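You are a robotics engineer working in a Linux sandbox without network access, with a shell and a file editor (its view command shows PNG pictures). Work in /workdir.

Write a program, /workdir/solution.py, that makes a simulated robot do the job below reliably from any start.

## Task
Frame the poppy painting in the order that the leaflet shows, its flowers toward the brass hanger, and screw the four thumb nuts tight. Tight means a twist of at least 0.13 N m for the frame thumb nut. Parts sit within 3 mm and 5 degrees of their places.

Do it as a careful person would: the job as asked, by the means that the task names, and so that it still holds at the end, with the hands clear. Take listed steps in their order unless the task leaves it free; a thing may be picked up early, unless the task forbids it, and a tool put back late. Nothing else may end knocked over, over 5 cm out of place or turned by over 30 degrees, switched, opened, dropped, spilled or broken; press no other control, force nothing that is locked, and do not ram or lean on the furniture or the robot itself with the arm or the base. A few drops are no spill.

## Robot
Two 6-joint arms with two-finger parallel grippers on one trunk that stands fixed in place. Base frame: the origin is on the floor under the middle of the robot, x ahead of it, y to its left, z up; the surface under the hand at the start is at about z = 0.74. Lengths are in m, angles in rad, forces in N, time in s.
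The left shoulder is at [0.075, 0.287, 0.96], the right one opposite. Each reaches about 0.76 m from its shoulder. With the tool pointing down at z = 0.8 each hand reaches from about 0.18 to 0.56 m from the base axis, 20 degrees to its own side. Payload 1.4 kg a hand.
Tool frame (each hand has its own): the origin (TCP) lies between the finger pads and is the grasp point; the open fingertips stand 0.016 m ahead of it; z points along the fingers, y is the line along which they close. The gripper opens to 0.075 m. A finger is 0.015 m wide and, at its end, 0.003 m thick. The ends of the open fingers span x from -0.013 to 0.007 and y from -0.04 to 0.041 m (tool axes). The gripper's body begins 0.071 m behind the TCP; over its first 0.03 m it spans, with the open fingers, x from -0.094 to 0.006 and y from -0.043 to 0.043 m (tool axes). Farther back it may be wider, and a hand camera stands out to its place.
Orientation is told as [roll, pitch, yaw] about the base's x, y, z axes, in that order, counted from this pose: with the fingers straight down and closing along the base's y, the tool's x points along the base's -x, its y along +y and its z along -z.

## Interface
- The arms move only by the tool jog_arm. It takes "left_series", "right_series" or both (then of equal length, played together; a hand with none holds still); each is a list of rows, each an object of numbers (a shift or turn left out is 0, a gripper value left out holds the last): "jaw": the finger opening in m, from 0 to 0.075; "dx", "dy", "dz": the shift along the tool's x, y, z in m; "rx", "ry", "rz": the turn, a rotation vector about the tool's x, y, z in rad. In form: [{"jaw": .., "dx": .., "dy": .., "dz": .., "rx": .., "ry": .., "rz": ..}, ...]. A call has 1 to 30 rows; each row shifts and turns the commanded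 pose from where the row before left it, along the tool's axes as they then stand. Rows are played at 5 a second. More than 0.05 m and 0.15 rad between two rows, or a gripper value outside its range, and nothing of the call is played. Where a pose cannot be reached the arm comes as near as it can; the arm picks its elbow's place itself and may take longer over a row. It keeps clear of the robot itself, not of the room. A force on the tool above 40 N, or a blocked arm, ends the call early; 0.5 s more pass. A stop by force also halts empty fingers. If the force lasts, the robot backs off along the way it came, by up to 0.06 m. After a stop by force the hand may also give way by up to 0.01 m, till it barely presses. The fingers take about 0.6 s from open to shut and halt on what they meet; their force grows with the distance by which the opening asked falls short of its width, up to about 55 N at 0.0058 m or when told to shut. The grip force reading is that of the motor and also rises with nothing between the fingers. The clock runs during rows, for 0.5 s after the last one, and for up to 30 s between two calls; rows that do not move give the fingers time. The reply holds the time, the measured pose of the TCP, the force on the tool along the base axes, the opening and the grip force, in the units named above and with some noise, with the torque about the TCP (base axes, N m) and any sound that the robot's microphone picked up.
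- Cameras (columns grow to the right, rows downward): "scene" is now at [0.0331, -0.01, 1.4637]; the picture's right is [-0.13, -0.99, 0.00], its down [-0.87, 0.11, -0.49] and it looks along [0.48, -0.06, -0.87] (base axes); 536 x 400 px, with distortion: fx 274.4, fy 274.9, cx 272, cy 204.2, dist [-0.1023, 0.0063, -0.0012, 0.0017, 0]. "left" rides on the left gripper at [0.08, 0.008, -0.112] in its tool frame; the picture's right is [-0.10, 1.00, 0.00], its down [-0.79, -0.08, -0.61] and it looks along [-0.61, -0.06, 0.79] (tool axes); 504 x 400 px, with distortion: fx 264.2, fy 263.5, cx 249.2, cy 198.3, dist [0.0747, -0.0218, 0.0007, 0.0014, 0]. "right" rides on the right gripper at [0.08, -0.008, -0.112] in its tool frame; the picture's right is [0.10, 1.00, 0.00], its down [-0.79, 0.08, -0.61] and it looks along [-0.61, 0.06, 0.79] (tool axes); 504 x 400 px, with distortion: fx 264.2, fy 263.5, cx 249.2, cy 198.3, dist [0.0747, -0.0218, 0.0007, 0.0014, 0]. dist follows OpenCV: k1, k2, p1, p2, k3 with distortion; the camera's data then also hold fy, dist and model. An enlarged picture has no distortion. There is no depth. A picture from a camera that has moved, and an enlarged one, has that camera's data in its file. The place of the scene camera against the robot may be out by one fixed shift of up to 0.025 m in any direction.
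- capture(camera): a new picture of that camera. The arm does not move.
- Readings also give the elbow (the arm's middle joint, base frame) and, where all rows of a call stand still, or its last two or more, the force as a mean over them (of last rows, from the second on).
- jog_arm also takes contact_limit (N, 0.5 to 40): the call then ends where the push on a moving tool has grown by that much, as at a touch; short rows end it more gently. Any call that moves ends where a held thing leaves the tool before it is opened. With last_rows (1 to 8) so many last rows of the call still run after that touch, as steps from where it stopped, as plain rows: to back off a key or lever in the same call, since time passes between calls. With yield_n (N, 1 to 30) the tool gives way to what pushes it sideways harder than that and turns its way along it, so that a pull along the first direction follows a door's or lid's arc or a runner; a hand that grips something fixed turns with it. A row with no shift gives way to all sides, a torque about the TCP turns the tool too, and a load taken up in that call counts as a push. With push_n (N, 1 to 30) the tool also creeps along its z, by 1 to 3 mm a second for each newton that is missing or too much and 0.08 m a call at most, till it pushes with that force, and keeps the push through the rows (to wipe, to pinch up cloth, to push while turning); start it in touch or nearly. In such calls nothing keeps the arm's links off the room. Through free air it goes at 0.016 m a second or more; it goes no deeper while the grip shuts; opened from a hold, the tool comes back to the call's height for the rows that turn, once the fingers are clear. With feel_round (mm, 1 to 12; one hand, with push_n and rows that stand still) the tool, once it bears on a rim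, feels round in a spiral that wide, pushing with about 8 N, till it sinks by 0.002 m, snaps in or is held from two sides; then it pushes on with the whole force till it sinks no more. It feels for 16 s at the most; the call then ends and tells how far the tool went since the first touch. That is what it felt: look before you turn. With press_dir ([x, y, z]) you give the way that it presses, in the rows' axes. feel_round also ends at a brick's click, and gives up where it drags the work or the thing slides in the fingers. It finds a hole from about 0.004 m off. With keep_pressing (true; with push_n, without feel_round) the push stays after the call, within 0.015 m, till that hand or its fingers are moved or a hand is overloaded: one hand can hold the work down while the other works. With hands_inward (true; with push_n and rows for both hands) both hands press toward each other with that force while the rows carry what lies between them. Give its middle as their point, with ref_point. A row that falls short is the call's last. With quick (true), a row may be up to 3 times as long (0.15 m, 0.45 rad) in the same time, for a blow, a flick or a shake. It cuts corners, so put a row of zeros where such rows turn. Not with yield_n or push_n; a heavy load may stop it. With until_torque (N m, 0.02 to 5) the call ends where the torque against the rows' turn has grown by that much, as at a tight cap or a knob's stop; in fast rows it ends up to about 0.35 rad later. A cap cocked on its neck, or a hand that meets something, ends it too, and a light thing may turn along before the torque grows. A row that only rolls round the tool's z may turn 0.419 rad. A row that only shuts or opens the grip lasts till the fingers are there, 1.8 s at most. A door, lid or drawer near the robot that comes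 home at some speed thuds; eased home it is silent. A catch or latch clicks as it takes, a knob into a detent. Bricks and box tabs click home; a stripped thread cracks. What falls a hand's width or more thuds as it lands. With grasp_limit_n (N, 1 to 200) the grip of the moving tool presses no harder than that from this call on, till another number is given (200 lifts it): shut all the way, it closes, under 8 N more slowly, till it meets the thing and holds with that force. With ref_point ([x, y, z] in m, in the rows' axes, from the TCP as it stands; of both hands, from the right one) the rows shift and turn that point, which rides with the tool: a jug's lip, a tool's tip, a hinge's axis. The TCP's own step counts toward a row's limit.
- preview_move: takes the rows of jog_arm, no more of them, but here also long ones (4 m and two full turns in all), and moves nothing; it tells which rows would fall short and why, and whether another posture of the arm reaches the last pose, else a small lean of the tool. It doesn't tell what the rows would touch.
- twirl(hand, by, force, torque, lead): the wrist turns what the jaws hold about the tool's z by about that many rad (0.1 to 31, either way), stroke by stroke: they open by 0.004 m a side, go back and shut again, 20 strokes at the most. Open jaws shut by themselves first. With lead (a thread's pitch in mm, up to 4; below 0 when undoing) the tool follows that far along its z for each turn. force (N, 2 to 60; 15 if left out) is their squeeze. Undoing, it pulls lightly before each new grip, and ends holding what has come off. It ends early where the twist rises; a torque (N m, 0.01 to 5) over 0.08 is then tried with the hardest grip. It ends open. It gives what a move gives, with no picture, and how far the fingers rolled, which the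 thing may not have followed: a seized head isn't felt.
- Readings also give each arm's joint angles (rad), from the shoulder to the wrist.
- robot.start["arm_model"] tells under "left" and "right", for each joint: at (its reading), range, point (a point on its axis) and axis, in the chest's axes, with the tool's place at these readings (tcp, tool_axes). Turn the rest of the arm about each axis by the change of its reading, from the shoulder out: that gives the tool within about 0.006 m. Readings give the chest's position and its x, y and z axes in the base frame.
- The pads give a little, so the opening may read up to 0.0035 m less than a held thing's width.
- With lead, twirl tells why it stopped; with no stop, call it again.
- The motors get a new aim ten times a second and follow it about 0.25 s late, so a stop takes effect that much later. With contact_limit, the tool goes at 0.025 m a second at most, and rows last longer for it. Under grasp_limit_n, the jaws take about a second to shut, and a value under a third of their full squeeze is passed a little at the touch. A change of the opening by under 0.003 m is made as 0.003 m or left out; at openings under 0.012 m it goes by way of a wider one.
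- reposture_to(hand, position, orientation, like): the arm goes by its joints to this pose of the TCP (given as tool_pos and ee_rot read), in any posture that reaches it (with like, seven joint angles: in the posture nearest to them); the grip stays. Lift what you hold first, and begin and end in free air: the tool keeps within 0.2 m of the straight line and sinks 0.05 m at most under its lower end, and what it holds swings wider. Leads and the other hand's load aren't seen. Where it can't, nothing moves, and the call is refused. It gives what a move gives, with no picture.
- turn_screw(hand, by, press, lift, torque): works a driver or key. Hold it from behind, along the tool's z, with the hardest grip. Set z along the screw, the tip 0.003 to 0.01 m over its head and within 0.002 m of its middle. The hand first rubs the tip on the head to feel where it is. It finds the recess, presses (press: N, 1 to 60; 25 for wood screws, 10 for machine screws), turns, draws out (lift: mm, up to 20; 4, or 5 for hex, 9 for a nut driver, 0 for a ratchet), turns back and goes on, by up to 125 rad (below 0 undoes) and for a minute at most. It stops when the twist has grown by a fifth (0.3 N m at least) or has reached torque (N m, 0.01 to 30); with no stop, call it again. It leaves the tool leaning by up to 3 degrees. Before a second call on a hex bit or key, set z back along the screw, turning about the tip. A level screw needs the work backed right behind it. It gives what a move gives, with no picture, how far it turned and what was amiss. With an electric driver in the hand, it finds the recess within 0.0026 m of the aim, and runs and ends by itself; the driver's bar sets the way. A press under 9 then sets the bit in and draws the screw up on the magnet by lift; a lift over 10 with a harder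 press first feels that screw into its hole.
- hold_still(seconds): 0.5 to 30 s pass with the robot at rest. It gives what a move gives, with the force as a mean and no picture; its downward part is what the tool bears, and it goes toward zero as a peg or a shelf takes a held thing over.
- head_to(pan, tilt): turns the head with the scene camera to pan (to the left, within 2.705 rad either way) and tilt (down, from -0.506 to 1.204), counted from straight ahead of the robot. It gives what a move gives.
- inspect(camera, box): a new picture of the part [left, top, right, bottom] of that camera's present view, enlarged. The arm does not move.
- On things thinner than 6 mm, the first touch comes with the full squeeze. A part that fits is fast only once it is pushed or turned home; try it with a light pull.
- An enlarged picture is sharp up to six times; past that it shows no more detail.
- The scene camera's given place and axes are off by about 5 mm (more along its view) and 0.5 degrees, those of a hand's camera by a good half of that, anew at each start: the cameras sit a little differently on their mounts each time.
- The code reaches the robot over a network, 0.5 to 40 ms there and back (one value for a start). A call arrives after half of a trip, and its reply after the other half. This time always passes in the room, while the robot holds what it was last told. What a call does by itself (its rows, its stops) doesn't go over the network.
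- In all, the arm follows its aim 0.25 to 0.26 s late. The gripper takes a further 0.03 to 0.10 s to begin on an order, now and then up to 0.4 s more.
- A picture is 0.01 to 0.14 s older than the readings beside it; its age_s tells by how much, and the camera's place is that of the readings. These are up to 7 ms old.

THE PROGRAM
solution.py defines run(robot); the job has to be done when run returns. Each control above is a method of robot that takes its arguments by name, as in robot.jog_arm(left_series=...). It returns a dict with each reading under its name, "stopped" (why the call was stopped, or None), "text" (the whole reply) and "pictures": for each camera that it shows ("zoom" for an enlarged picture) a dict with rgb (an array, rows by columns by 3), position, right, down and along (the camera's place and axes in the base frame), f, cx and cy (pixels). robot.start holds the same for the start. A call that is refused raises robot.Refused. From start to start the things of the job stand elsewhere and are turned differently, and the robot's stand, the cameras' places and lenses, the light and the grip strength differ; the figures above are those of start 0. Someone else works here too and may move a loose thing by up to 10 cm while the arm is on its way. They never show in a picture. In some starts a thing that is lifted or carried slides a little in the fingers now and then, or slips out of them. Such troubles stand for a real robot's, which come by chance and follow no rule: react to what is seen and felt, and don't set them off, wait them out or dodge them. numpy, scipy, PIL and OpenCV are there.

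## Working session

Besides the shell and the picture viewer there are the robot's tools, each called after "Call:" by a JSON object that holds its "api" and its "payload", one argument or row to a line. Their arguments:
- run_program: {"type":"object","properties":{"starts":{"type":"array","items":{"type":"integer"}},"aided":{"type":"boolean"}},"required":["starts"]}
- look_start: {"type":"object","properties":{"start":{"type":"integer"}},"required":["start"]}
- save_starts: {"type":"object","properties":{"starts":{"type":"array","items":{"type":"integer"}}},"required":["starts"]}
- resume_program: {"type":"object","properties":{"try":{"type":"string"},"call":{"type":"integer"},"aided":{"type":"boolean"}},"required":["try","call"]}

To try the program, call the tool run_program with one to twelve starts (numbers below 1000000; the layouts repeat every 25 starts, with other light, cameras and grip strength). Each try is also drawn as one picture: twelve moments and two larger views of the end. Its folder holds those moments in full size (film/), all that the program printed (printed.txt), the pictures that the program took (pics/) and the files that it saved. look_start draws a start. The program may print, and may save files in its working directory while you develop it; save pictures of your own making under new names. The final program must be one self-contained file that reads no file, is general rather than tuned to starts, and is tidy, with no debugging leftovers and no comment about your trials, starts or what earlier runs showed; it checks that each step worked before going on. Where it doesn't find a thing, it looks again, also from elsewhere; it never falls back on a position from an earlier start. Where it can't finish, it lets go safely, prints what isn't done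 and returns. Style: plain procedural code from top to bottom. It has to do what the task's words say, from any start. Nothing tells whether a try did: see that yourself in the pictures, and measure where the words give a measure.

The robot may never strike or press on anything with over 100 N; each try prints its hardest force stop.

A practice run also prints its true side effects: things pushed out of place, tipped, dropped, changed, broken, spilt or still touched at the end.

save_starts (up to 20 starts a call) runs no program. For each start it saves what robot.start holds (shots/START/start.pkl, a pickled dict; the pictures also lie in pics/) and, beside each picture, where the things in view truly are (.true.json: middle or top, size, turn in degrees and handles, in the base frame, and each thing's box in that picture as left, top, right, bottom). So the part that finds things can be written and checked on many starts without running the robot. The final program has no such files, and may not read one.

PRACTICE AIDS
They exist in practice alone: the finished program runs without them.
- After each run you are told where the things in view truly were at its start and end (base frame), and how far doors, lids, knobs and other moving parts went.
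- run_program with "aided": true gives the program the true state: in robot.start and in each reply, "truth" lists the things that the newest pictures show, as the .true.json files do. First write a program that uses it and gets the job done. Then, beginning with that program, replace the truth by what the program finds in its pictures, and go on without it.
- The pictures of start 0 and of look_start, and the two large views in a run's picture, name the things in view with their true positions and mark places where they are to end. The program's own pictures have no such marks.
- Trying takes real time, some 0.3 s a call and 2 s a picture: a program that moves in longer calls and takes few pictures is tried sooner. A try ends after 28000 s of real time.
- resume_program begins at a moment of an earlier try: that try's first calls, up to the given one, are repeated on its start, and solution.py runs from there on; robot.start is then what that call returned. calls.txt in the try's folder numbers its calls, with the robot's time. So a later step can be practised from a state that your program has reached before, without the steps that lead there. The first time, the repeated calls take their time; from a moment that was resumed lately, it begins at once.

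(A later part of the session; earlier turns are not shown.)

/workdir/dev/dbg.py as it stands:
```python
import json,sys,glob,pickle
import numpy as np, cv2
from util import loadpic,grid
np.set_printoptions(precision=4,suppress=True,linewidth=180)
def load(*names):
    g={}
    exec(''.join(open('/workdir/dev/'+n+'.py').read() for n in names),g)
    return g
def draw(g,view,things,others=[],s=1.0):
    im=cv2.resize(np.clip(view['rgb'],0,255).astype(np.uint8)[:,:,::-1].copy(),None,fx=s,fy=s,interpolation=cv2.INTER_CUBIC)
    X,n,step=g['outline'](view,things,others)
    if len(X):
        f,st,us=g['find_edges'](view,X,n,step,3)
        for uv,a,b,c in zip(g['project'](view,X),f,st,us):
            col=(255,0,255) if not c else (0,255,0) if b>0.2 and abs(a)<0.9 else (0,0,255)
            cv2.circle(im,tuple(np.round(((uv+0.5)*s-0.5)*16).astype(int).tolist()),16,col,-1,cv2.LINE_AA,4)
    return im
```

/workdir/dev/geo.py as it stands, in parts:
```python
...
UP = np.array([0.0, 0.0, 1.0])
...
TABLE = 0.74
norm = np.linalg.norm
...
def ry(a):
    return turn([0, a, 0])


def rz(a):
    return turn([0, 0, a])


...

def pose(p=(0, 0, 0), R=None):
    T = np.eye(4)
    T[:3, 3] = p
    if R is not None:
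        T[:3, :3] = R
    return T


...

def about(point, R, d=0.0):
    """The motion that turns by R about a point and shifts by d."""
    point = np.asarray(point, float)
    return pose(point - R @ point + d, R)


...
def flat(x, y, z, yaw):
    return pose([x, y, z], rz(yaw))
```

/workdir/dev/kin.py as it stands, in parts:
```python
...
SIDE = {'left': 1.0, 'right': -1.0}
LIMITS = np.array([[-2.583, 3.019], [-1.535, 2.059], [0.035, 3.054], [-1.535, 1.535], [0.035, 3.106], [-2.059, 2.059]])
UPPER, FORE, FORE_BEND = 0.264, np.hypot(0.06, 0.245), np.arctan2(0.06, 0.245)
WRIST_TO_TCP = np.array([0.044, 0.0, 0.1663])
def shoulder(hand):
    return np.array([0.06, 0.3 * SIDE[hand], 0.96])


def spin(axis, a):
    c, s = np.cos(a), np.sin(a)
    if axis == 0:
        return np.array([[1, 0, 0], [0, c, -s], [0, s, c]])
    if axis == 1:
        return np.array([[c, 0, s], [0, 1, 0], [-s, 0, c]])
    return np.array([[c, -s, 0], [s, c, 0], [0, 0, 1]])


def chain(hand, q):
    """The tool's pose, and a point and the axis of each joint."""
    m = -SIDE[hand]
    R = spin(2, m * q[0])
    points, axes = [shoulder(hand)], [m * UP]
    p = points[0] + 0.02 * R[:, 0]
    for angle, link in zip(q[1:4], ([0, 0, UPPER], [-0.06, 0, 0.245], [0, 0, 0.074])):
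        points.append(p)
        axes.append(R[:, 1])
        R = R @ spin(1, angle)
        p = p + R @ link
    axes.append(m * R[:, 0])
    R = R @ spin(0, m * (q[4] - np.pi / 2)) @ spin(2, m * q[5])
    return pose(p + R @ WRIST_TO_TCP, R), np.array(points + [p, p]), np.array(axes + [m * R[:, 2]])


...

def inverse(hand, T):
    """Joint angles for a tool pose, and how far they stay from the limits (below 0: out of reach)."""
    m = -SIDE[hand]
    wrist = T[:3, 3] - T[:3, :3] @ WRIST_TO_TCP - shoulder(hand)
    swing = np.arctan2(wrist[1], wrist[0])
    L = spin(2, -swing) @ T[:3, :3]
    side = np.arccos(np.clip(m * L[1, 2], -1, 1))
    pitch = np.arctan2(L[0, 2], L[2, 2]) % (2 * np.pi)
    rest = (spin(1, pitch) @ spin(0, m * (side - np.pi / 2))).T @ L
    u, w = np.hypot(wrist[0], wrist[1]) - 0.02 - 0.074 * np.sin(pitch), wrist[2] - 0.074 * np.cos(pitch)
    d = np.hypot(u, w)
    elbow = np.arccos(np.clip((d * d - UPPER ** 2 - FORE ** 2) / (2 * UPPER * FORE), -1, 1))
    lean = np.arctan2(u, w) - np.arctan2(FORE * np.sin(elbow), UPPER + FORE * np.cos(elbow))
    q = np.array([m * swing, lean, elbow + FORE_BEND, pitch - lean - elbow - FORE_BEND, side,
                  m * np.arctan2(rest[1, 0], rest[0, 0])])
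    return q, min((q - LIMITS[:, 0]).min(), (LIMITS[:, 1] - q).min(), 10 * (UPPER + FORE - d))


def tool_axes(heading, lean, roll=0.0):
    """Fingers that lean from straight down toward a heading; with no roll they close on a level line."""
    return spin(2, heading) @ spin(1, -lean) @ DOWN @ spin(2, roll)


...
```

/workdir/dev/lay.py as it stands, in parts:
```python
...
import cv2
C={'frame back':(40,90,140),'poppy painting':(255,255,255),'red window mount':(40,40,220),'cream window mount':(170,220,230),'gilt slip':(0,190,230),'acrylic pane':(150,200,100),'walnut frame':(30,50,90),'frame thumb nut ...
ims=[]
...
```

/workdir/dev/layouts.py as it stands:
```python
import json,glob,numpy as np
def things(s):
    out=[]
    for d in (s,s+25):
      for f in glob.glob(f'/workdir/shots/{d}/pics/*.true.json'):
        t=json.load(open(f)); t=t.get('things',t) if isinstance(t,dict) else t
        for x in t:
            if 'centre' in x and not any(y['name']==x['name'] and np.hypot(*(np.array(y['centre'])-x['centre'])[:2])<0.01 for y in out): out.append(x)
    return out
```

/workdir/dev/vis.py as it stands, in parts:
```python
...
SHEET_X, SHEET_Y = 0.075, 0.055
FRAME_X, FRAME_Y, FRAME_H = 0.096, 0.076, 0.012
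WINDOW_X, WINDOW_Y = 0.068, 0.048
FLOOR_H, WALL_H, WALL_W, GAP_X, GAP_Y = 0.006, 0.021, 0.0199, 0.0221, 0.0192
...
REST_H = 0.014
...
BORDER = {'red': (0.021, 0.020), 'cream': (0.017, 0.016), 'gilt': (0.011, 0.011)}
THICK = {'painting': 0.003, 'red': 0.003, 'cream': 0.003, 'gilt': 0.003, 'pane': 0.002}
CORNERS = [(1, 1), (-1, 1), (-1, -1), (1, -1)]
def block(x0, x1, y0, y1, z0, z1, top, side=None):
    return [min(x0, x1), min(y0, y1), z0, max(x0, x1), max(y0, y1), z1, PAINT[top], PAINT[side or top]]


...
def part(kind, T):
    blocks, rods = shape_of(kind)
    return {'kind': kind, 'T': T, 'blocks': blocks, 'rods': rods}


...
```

View /tmp/a.png

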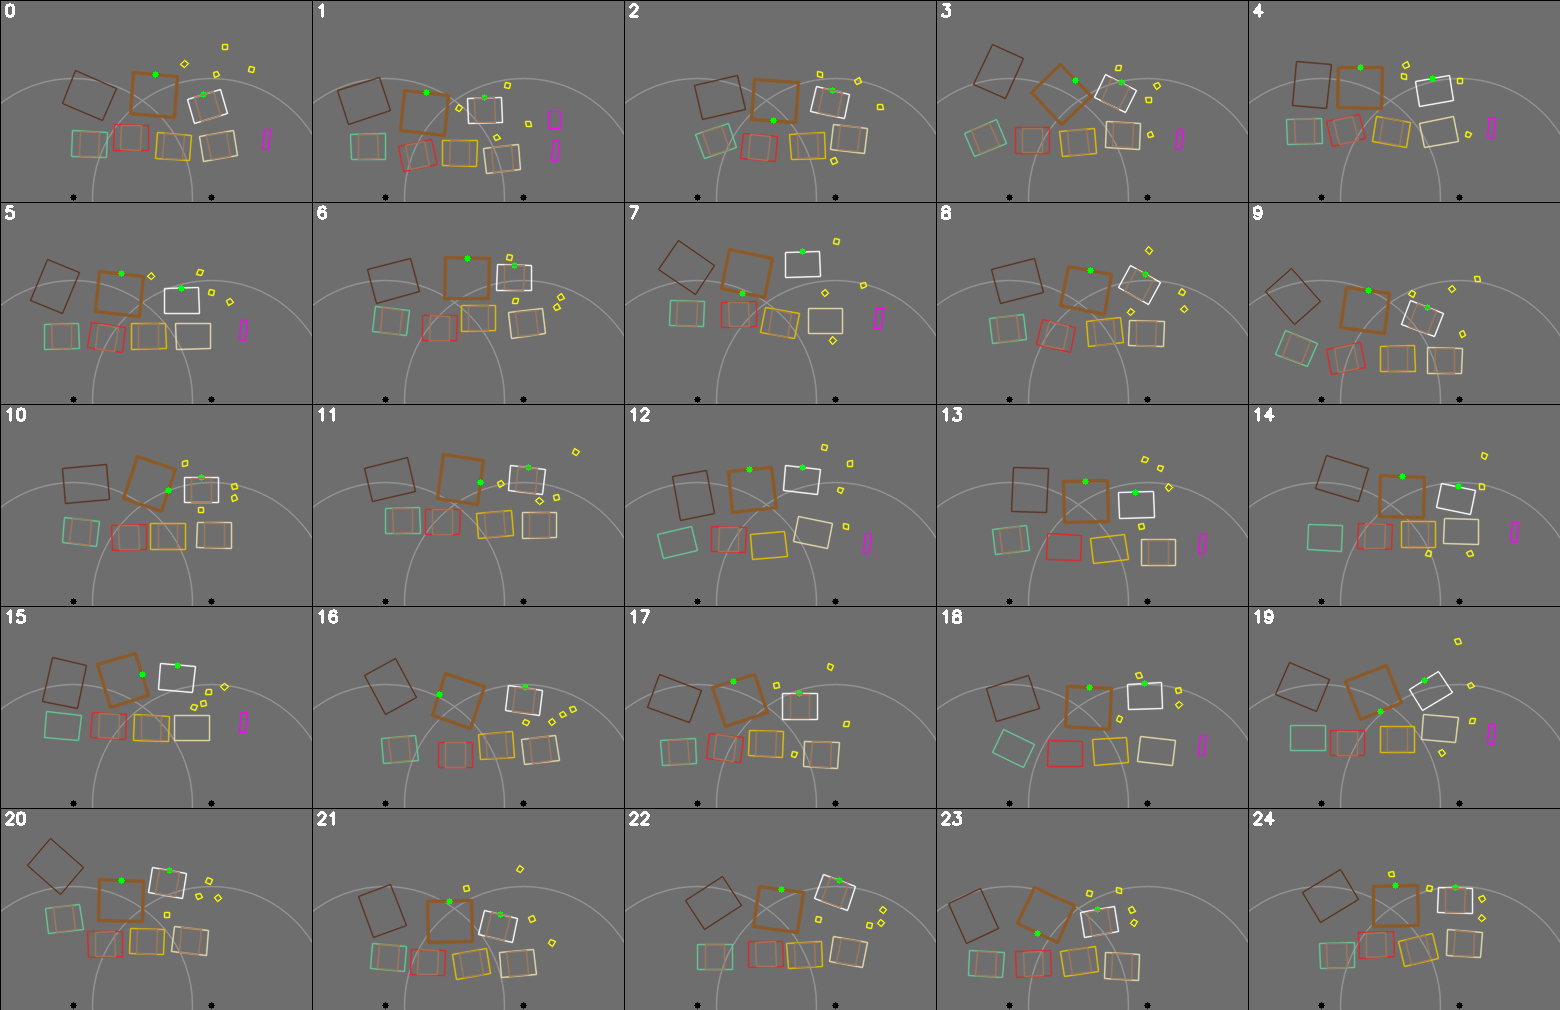

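```bash
cd /workdir/dev; python3 - <<'E'
s=open('kin.py').read()
a=s.index('def spin'); b=s.index('def chain')
s=s[:a]+'''def spin(axis, a):
    """Turns about one of the axes, for an angle or an array of angles."""
    i, j = (axis + 1) % 3, (axis + 2) % 3
    R = np.zeros(np.shape(a) + (3, 3))
    R[..., axis, axis] = 1
    R[..., i, i] = R[..., j, j] = np.cos(a)
    R[..., j, i] = np.sin(a)
    R[..., i, j] = -R[..., j, i]
    return R


'''+s[b:]
a=s.index('def inverse'); b=s.index('def tool_axes')
s=s[:a]+'''def inverse(hand, T):
    """Joint angles for one or many tool poses, and how far they stay from the limits (below 0: out of reach)."""
    m = -SIDE[hand]
    x, y, z = np.moveaxis(T[..., :3, 3] - T[..., :3, :3] @ WRIST_TO_TCP - shoulder(hand), -1, 0)
    swing = np.arctan2(y, x)
    L = spin(2, -swing) @ T[..., :3, :3]
    side = np.arccos(np.clip(m * L[..., 1, 2], -1, 1))
    pitch = np.arctan2(L[..., 0, 2], L[..., 2, 2]) % (2 * np.pi)
    rest = spin(0, m * (np.pi / 2 - side)) @ spin(1, -pitch) @ L
    u, w = np.hypot(x, y) - 0.02 - 0.074 * np.sin(pitch), z - 0.074 * np.cos(pitch)
    d = np.hypot(u, w)
    elbow = np.arccos(np.clip((d * d - UPPER ** 2 - FORE ** 2) / (2 * UPPER * FORE), -1, 1))
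    lean = np.arctan2(u, w) - np.arctan2(FORE * np.sin(elbow), UPPER + FORE * np.cos(elbow))
    q = np.stack([m * swing, lean, elbow + FORE_BEND, pitch - lean - elbow - FORE_BEND, side,
                  m * np.arctan2(rest[..., 1, 0], rest[..., 0, 0])], -1)
    return q, np.minimum(np.minimum(q - LIMITS[:, 0], LIMITS[:, 1] - q).min(-1), 10 * (UPPER + FORE - d))


'''+s[b:]
open('kin.py','w').write(s)
s=open('geo.py').read()
a=s.index('def pose'); b=s.index('def about')
s=s[:a]+'''def pose(p=(0, 0, 0), R=np.eye(3)):
    T = np.zeros(np.broadcast_shapes(np.shape(p)[:-1], np.shape(R)[:-2]) + (4, 4))
    T[..., :3, :3], T[..., :3, 3], T[..., 3, 3] = R, p, 1
    return T


def inv(T):
    return np.linalg.inv(T)


def apply(T, X):
    return np.asarray(X, float) @ T[:3, :3].T + T[:3, 3]


def shifted(T, d):
    return pose(T[..., :3, 3] + d, T[..., :3, :3])


'''+s[b:]
open('geo.py','w').write(s)
E
cat > plan.py <<'E'

# ---------------------------------------------------------------- what the hands can reach

TIP = 0.0168
FINGER = np.array([[-0.046, -0.093, 0.025], [-0.033, -0.053, 0.019], [-0.0135, -0.033, 0.011], [0.005, -0.016, 0.006],
                   [TIP, -0.005, 0.0035]])
LAYERS = ['painting', 'red', 'cream', 'gilt', 'pane', 'frame']
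SEAT = {'painting': 0.006, 'red': 0.009, 'cream': 0.012, 'gilt': 0.015, 'pane': 0.018, 'frame': WALL_H}
OVERLAP, PINCH_JAW = 0.012, 0.026


def hand_points(jaw):
    """Points on the surface of the fingers, the gripper's body, its camera and the wrist, in tool axes."""
    points = []
    for z in np.r_[np.arange(TIP, -0.01, -0.005), -0.016, -0.024, -0.033, -0.046]:
        back, thick = (np.interp(z, FINGER[:, 0], FINGER[:, k]) for k in (1, 2))
        points += itertools.product(np.linspace(back, 0.006, 2 + int(-back / 0.012)),
                                    [s * (jaw / 2 + y) for s in (1, -1) for y in (0, thick)], [z])
    half = max(0.045, 0.032 + jaw / 2)
    points += itertools.product(np.linspace(-0.094, 0.008, 6), np.linspace(-half, half, 3), (-0.055, -0.072, -0.09))
    points += itertools.product((0.066, 0.094), (-0.022, 0, 0.022), (-0.104, -0.132))
    points += [(-0.044 + 0.033 * np.cos(a), 0.033 * np.sin(a), z) for a in np.arange(8) * np.pi / 4
               for z in (-0.12, -0.15, -0.18, -0.21)]
    return np.array(points)


def solids(thing):
    """Low and high corners of boxes that enclose a part."""
    if thing['kind'] == 'pane':
        return np.array([[-SHEET_X, -SHEET_Y, 0, SHEET_X, SHEET_Y, THICK['pane']]])
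    rods = [[x - r, y - r, z0, x + r, y + r, z1 + 0.002] for x, y, r, z0, z1, _ in thing['rods']]
    return np.array(list(thing['blocks'][:, :6]) + rods)


def distance(X, things, far=0.02):
    """How far points are from the nearest of the things, up to a limit."""
    flat_X = X.reshape(-1, 3)
    d = np.full(len(flat_X), far)
    for thing in things:
        boxes = solids(thing)
        low, high = boxes[:, :3].min(0), boxes[:, 3:].max(0)
        corners = apply(thing['T'], list(itertools.product(*zip(low, high))))
        near = np.nonzero(flat_X[:, 2] < corners[:, 2].max() + far)[0]
        near = near[((flat_X[near, :2] > corners.min(0)[:2] - far) & (flat_X[near, :2] < corners.max(0)[:2] + far)).all(1)]
        P = apply(inv(thing['T']), flat_X[near])
        for b in boxes:
            outside = np.maximum(b[:3] - P, P - b[3:])
            d[near] = np.minimum(d[near], norm(np.maximum(outside, 0), axis=1) + np.minimum(outside.max(1), 0))
    return d.reshape(X.shape[:-1])


def clearance(poses, jaw, things):
    """The room round the hand at each pose. The farther a point is from the fingertips, the more it needs."""
    points = hand_points(jaw)
    X = points @ np.swapaxes(poses[..., :3, :3], -1, -2) + poses[..., None, :3, 3]
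    above_table = np.where(points[:, 2] > 0.004, 0.002, 0) + X[..., 2] - TABLE
    return (np.minimum(distance(X, things), above_table) - 0.025 * (TIP - points[:, 2])).min(-1)


def ease(hand, stages):
    """How well candidates can be carried out, from 1 (easily) down to 0 and below (not at all).

    Each stage holds the candidates' tool poses, the jaws' opening and the things to keep clear of.
    """
    score = np.ones(np.broadcast_shapes(*[poses.shape[:-2] for poses, _, _ in stages]))
    for poses, _, _ in stages:
        score = np.minimum(score, (inverse(hand, poses)[1] - 0.08) / 0.25)
    for poses, jaw, things in stages:
        able = score > 0
        if things is not None and able.any():
            room = clearance(np.broadcast_to(poses, score.shape + (4, 4))[able], jaw, things)
            score[able] = np.minimum(score[able], room / 0.002)
    return score


def edge_frame(side, half_x=SHEET_X, half_y=SHEET_Y):
    """The middle of one of a part's four lower edges, with x pointing inward."""
    return pose(R=rz(side * np.pi / 2)) @ pose([-(half_x, half_y)[side % 2], 0, 0])


def half_length(side):
    return (SHEET_X, SHEET_Y)[side % 2]


def border_grips(kind):
    """Ways to take a part by its border from above: tool poses in the part's axes, with width and awkwardness."""
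    grips = []
    size, spots, low = (FRAME_X, FRAME_Y), (0.0, -0.007, 0.007), 0.002
    if kind == 'back':
        widths, spots, low = (WALL_W, WALL_W), (-0.036, 0.036), 0.011
    elif kind == 'frame':
        widths, spots = (FRAME_X - WINDOW_X, FRAME_Y - WINDOW_Y), (0.0, -0.025, 0.025)
    else:
        widths, size, low = BORDER[kind], (SHEET_X, SHEET_Y), -0.0025
    for side, way, lean, spot in itertools.product(range(4), (1, -1), np.radians([-20, -5, 10, 20, 30, 38, 45]), spots):
        R, width = tool_axes(way * np.pi / 2, lean), widths[side % 2]
        tips = np.array([[x, 0, TIP] for x in (-0.005, 0.006)]) @ R.T
        G = pose([width / 2, spot - tips[:, 1].mean(), low - tips[:, 2].min()], R)
        grips.append(SimpleNamespace(T=edge_frame(side, *size) @ G, side=side, width=width,
                                     cost=0.3 * abs(lean - 0.2) + 3 * abs(spot) + 0.03 * (side % 2 == 0)))
    return grips


def pinch_grips(kind):
    """Ways to take a sheet by its faces: tool poses in the axes of the edge that is held."""
    grips = []
    for side, top, slant, spot in itertools.product(range(4), (1, -1), np.radians([0, -15, 15, -30, 30, -42, 42]), (0, -0.01, 0.01)):
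        R = rz(slant) @ np.array([[0, 0, 1], [top, 0, 0], [0, top, 0]])
        G = pose([OVERLAP, spot, THICK[kind] / 2] - TIP * R[:, 2], R)
        grips.append(SimpleNamespace(T=edge_frame(side) @ G, G=G, side=side, cost=0.4 * abs(slant) + 5 * abs(spot)))
    return grips


def dipped(grip, dip, jaw=0.0, back=0.0, rise=0.0):
    """A pinch turned down about the held edge, in the sheet's axes; opened, the lower finger stays at the edge."""
    spread = max(jaw / 2 - grip.G[2, 3], 0)
    return edge_frame(grip.side) @ pose([-back, 0, rise], ry(dip)) @ pose([0, 0, spread]) @ grip.G


def scoop(grip, dip, back=0.0):
    """The open pinch with its lower fingertip just over the table, under the edge of a sheet on its rest."""
    T = dipped(grip, dip, PINCH_JAW, back + OVERLAP * (1 - np.cos(dip)) * 0)
    low = apply(T, hand_points(PINCH_JAW)[:8])[:, 2].min()
    return shifted(T, UP * min(0.0015 - REST_H - low, 0))


def tipped(side, tilt):
    """A sheet raised at one side while its opposite edge stays."""
    far = edge_frame(side) @ pose([2 * half_length(side), 0, 0])
    return far @ pose(R=ry(tilt)) @ inv(far)


def pinch_picks(hand, kind, grips, T, things, dips=np.radians([28, 33, 38, 44, 50])):
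    """For each grip, the ease of the best dip and that dip."""
    def at(make):
        return T @ np.array([[make(g, dip) for dip in dips] for g in grips])
    score = ease(hand, [(at(lambda g, dip: scoop(g, dip)), PINCH_JAW, things),
                        (at(lambda g, dip: scoop(g, dip, 0.018)), PINCH_JAW, things),
                        (at(lambda g, dip: shifted(scoop(g, dip, 0.018), 0.04 * UP)), PINCH_JAW, None),
                        (at(lambda g, dip: shifted(tipped(g.side, dip) @ g.T, 0.03 * UP)), 0.003, None)])
    best = (score - 0.3 * dips).argmax(1)
    return score[np.arange(len(grips)), best], dips[best]


def pinch_places(hand, kind, grips, seat, things, tilts=np.radians([12, 16, 21, 27]), dips=np.radians([45, 38, 52])):
    rise = WALL_H + 0.009 - SEAT[kind]
    down = seat @ np.array([[tipped(g.side, tilt) @ g.T for tilt in tilts] for g in grips])
    free = seat @ np.array([[dipped(g, dip, 0.02, 0, rise) for dip in dips] for g in grips])
    a = ease(hand, [(down, 0.003, things), (shifted(down, 0.04 * UP), 0.003, None)])
    b = ease(hand, [(free, 0.02, things), (free @ pose([0, 0, -0.025]), 0.02, None)])
    i, j = (a - 0.5 * tilts).argmax(1), (b - 0.01 * np.arange(len(dips))).argmax(1)
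    rows = np.arange(len(grips))
    return np.minimum(a[rows, i], b[rows, j]), tilts[i], dips[j]


def border_picks(hand, grips, T, things):
    score = np.zeros(len(grips))
    for width in {g.width for g in grips}:
        some = np.array([g.width == width for g in grips])
        G = T @ np.array([g.T for g in grips])[some]
        score[some] = ease(hand, [(G, width + 0.009, things), (shifted(G, 0.05 * UP), 0, None)])
    return score
E
cat > p1.py <<'E'
from dbg import *
from layouts import things
import time
g=load('geo','kin','vis','plan'); globals().update(g)
KIND={'frame back':'back','poppy painting':'painting','red window mount':'red','cream window mount':'cream','gilt slip':'gilt','acrylic pane':'pane','walnut frame':'frame','frame thumb nut':'nut'}
def box(T,*b): return {'kind':'box','T':T,'blocks':np.array([block(*b,'unsure')]),'rods':np.zeros((0,6))}
def world(s):
    P={};k=0
    for t in things(s):
        if t['name'] in KIND:
            kind=name=KIND[t['name']]; T=flat(t['centre'][0],t['centre'][1],0.754 if kind in THICK else 0.74,np.radians(t['yaw']))
            if kind=='back': T=T@pose([0,-0.012,0])
            if kind=='nut': name=f'nut{k}'; k+=1
            P[name]=part(kind,T)
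            if kind in THICK: P[name+' rest']=part('rest',shifted(T,[0,0,-0.014]))
    ymax=max(0.43,max(apply(P[n]['T'],[[i*a,j*b,0] for i,j in CORNERS])[:,1].max() for n,a,b in (('frame',.096,.076),('pane',.075,.055)))+0.02)
    P['plate']=box(pose(),-0.3,0.17,-0.43,0.43,0.7,0.90); P['wall']=box(pose(),-0.3,1,ymax,1,0.7,1.5)
    x=np.mean([P[n]['T'][0,3] for n in ('back','frame','painting')])+0.16
    P['leaflet']=box(pose([x,0,0.74],ry(0.45)),0,0.1,-0.25,0.21,0,0.3)
    return P
def options(P,kind,B,gone=()):
    th=[t for n,t in P.items() if n!=kind and n not in gone]
    th2=[t for n,t in P.items() if n not in (kind,'back') and n not in gone]+[part('back',B)]
    out={}
    for h in SIDE:
        best=-9
        if kind in ('painting','pane'):
            G=pinch_grips(kind); a=pinch_picks(h,kind,G,P[kind]['T'],th)[0]
        else:
            G=border_grips(kind); a=border_picks(h,G,P[kind]['T'],th)
        ok=[x for x,v in zip(G,a) if v>0]
        for flip in ((0,) if kind=='painting' else (0,np.pi)) if ok else ():
            seat=B@flat(0,0,SEAT[kind],flip)
            b=pinch_places(h,kind,ok,seat,th2)[0] if kind in ('painting','pane') else border_picks(h,ok,shifted(seat,0.003*UP),th2)
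            best=max(best,np.minimum(a[a>0],b).max())
        out[h]=(a.max(),best)
    return out
if __name__=='__main__':
  for s in range(25):
    t0=time.time(); P=world(s); line=f'{s:2d} '
    for i,kind in enumerate(LAYERS):
        o=options(P,kind,P['back']['T'],LAYERS[:i])
        line+=f"{kind[:5]} "+' '.join(f"{h[0]}{max(a,-.9):4.1f}/{max(b,-.9):4.1f}" if a>0 else f'{h[0]}    -    ' for h,(a,b) in o.items())+' | '
    print(line,f'{time.time()-t0:.0f}')
E
python3 p1.py
```

```text
 0 paint l 1.0/ 1.0 r 1.0/ 1.0 | red l 1.0/ 1.0 r 1.0/ 1.0 | cream l 0.7/ 0.7 r 1.0/ 1.0 | gilt l 1.0/ 1.0 r 1.0/ 1.0 | pane l 0.4/-0.9 r 1.0/ 1.0 | frame l 1.0/ 1.0 r 0.8/ 0.8 |  4
 1 paint l 1.0/ 1.0 r 1.0/ 1.0 | red l 1.0/ 1.0 r 1.0/ 1.0 | cream l 1.0/ 1.0 r 1.0/ 1.0 | gilt l 1.0/ 1.0 r 1.0/ 1.0 | pane l 1.0/-0.9 r 0.8/ 0.2 | frame l 1.0/ 1.0 r    -     |  4
 2 paint l 1.0/-0.9 r 1.0/-0.9 | red l 1.0/ 1.0 r 1.0/ 1.0 | cream l    -     r 1.0/ 1.0 | gilt l 1.0/ 1.0 r 1.0/ 1.0 | pane l 0.8/ 0.2 r 1.0/ 1.0 | frame l 1.0/ 1.0 r 1.0/ 1.0 |  4
 3 paint l 1.0/ 0.9 r 1.0/ 1.0 | red l 1.0/ 1.0 r 1.0/ 1.0 | cream l 1.0/ 1.0 r 1.0/ 1.0 | gilt l 1.0/ 1.0 r 1.0/ 1.0 | pane l 1.0/ 1.0 r 1.0/ 0.8 | frame l 1.0/ 1.0 r    -     |  4
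 4 paint l 1.0/ 1.0 r 1.0/ 1.0 | red l 1.0/ 1.0 r 1.0/ 1.0 | cream l 1.0/ 1.0 r 1.0/ 0.9 | gilt l 1.0/ 1.0 r 1.0/ 1.0 | pane l 1.0/ 0.6 r 1.0/ 1.0 | frame l 1.0/ 1.0 r    -     |  4
 5 paint l 1.0/ 1.0 r 1.0/ 1.0 | red l 1.0/ 1.0 r 1.0/ 1.0 | cream l 1.0/ 1.0 r 1.0/ 1.0 | gilt l 1.0/ 1.0 r 1.0/ 1.0 | pane l 1.0/ 0.8 r 1.0/ 1.0 | frame l 1.0/ 1.0 r    -     |  4
 6 paint l    -     r 1.0/ 1.0 | red l 1.0/ 1.0 r 1.0/ 1.0 | cream l    -     r 1.0/ 1.0 | gilt l 1.0/ 1.0 r 1.0/ 1.0 | pane l 1.0/ 0.3 r 1.0/ 1.0 | frame l 1.0/ 1.0 r    -     |  4
 7 paint l 1.0/-0.9 r 1.0/-0.9 | red l 1.0/ 1.0 r 1.0/-0.0 | cream l 1.0/ 0.3 r 1.0/ 0.2 | gilt l 1.0/ 1.0 r 1.0/ 0.3 | pane l 1.0/ 1.0 r 1.0/ 1.0 | frame l 1.0/ 1.0 r    -     |  4
 8 paint l 1.0/ 1.0 r 1.0/ 1.0 | red l 1.0/ 1.0 r 1.0/ 1.0 | cream l 1.0/ 0.9 r 1.0/ 1.0 | gilt l 1.0/ 1.0 r 1.0/ 1.0 | pane l 1.0/-0.9 r 1.0/ 1.0 | frame l 1.0/ 1.0 r    -     |  4
 9 paint l 1.0/ 1.0 r 1.0/ 1.0 | red l 1.0/ 1.0 r 1.0/ 1.0 | cream l 1.0/ 1.0 r 1.0/ 1.0 | gilt l 1.0/ 1.0 r 1.0/ 1.0 | pane l 1.0/ 0.5 r 1.0/-0.9 | frame l 1.0/ 1.0 r    -     |  4
10 paint l 1.0/-0.9 r 1.0/-0.9 | red l 1.0/ 1.0 r 1.0/ 1.0 | cream l 0.5/ 0.5 r 1.0/ 1.0 | gilt l 1.0/ 1.0 r 1.0/ 1.0 | pane l 1.0/ 1.0 r 1.0/ 0.7 | frame l 1.0/ 1.0 r    -     |  4
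11 paint l    -     r 1.0/-0.9 | red l 1.0/ 1.0 r 1.0/ 1.0 | cream l    -     r 1.0/ 1.0 | gilt l 1.0/ 1.0 r 1.0/ 1.0 | pane l 1.0/ 1.0 r 1.0/-0.8 | frame l 1.0/ 1.0 r    -     |  4
12 paint l 1.0/ 1.0 r 1.0/ 1.0 | red l 1.0/ 1.0 r 1.0/ 1.0 | cream l 1.0/ 1.0 r 1.0/ 1.0 | gilt l 1.0/ 1.0 r 1.0/ 1.0 | pane l 1.0/-0.9 r 1.0/ 1.0 | frame l 1.0/ 1.0 r    -     |  4
13 paint l 0.8/ 0.8 r 1.0/ 1.0 | red l 1.0/ 1.0 r 1.0/ 1.0 | cream l 0.3/ 0.3 r 1.0/ 1.0 | gilt l 1.0/ 1.0 r 1.0/ 1.0 | pane l 1.0/-0.9 r 1.0/ 1.0 | frame l 1.0/ 1.0 r 0.3/ 0.3 |  4
14 paint l 0.0/ 0.0 r 1.0/ 1.0 | red l 1.0/ 1.0 r 1.0/ 1.0 | cream l 0.3/ 0.3 r 1.0/ 1.0 | gilt l 1.0/ 1.0 r 1.0/ 1.0 | pane l 1.0/-0.9 r 1.0/ 1.0 | frame l 1.0/ 1.0 r    -     |  4
15 paint l 1.0/-0.9 r 1.0/ 0.1 | red l 1.0/ 1.0 r 1.0/ 0.7 | cream l 1.0/ 1.0 r 1.0/ 0.9 | gilt l 1.0/ 1.0 r 1.0/ 1.0 | pane l 1.0/ 1.0 r 1.0/ 0.8 | frame l 1.0/ 1.0 r    -     |  4
16 paint l 0.7/-0.2 r 1.0/ 1.0 | red l 1.0/ 1.0 r 1.0/ 1.0 | cream l    -     r 1.0/ 1.0 | gilt l 1.0/ 1.0 r 1.0/ 1.0 | pane l 0.9/ 0.9 r 1.0/ 0.4 | frame l 1.0/ 1.0 r    -     |  4
17 paint l 1.0/ 1.0 r 1.0/ 1.0 | red l 1.0/ 1.0 r 1.0/ 0.8 | cream l 1.0/ 1.0 r 1.0/ 0.8 | gilt l 1.0/ 1.0 r 1.0/ 1.0 | pane l 1.0/-0.9 r 0.5/ 0.2 | frame l 1.0/ 1.0 r    -     |  4
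18 paint l 0.6/ 0.3 r 1.0/ 1.0 | red l 1.0/ 1.0 r 1.0/ 1.0 | cream l 0.4/ 0.4 r 1.0/ 1.0 | gilt l 1.0/ 1.0 r 1.0/ 1.0 | pane l 0.8/ 0.0 r 1.0/-0.5 | frame l 1.0/ 1.0 r    -     |  4
19 paint l 1.0/-0.9 r 1.0/-0.9 | red l 1.0/ 1.0 r 1.0/-0.3 | cream l 1.0/ 1.0 r 1.0/ 1.0 | gilt l 1.0/ 1.0 r 1.0/ 1.0 | pane l 1.0/-0.9 r 1.0/ 1.0 | frame l 1.0/ 1.0 r    -     |  4
20 paint l 1.0/ 1.0 r 1.0/ 1.0 | red l 1.0/ 1.0 r 1.0/ 1.0 | cream l 1.0/ 1.0 r 1.0/ 1.0 | gilt l 1.0/ 1.0 r 1.0/ 1.0 | pane l 1.0/ 1.0 r 0.7/ 0.7 | frame l 1.0/ 1.0 r    -     |  4
21 paint l 1.0/ 1.0 r 1.0/ 1.0 | red l 1.0/ 1.0 r 1.0/ 1.0 | cream l 1.0/ 1.0 r 1.0/ 1.0 | gilt l 1.0/ 1.0 r 1.0/ 1.0 | pane l 0.2/-0.9 r 1.0/ 1.0 | frame l 1.0/ 1.0 r    -     |  4
22 paint l    -     r 1.0/ 1.0 | red l 1.0/ 1.0 r 1.0/ 1.0 | cream l    -     r 1.0/ 1.0 | gilt l 1.0/ 1.0 r 1.0/ 1.0 | pane l 0.2/ 0.0 r 1.0/ 1.0 | frame l 1.0/ 1.0 r    -     |  4
23 paint l 1.0/-0.9 r 1.0/-0.9 | red l 1.0/ 1.0 r 1.0/ 1.0 | cream l 1.0/ 1.0 r 1.0/ 1.0 | gilt l 1.0/ 1.0 r 1.0/ 1.0 | pane l 1.0/ 0.5 r 0.5/-0.5 | frame l 1.0/ 1.0 r    -     |  4
24 paint l 1.0/ 1.0 r 1.0/ 1.0 | red l 1.0/ 1.0 r 1.0/ 1.0 | cream l 0.5/ 0.5 r 1.0/ 1.0 | gilt l 1.0/ 1.0 r 1.0/ 1.0 | pane l 0.2/-0.9 r 1.0/ 1.0 | frame l 1.0/ 1.0 r    -     |  4
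```

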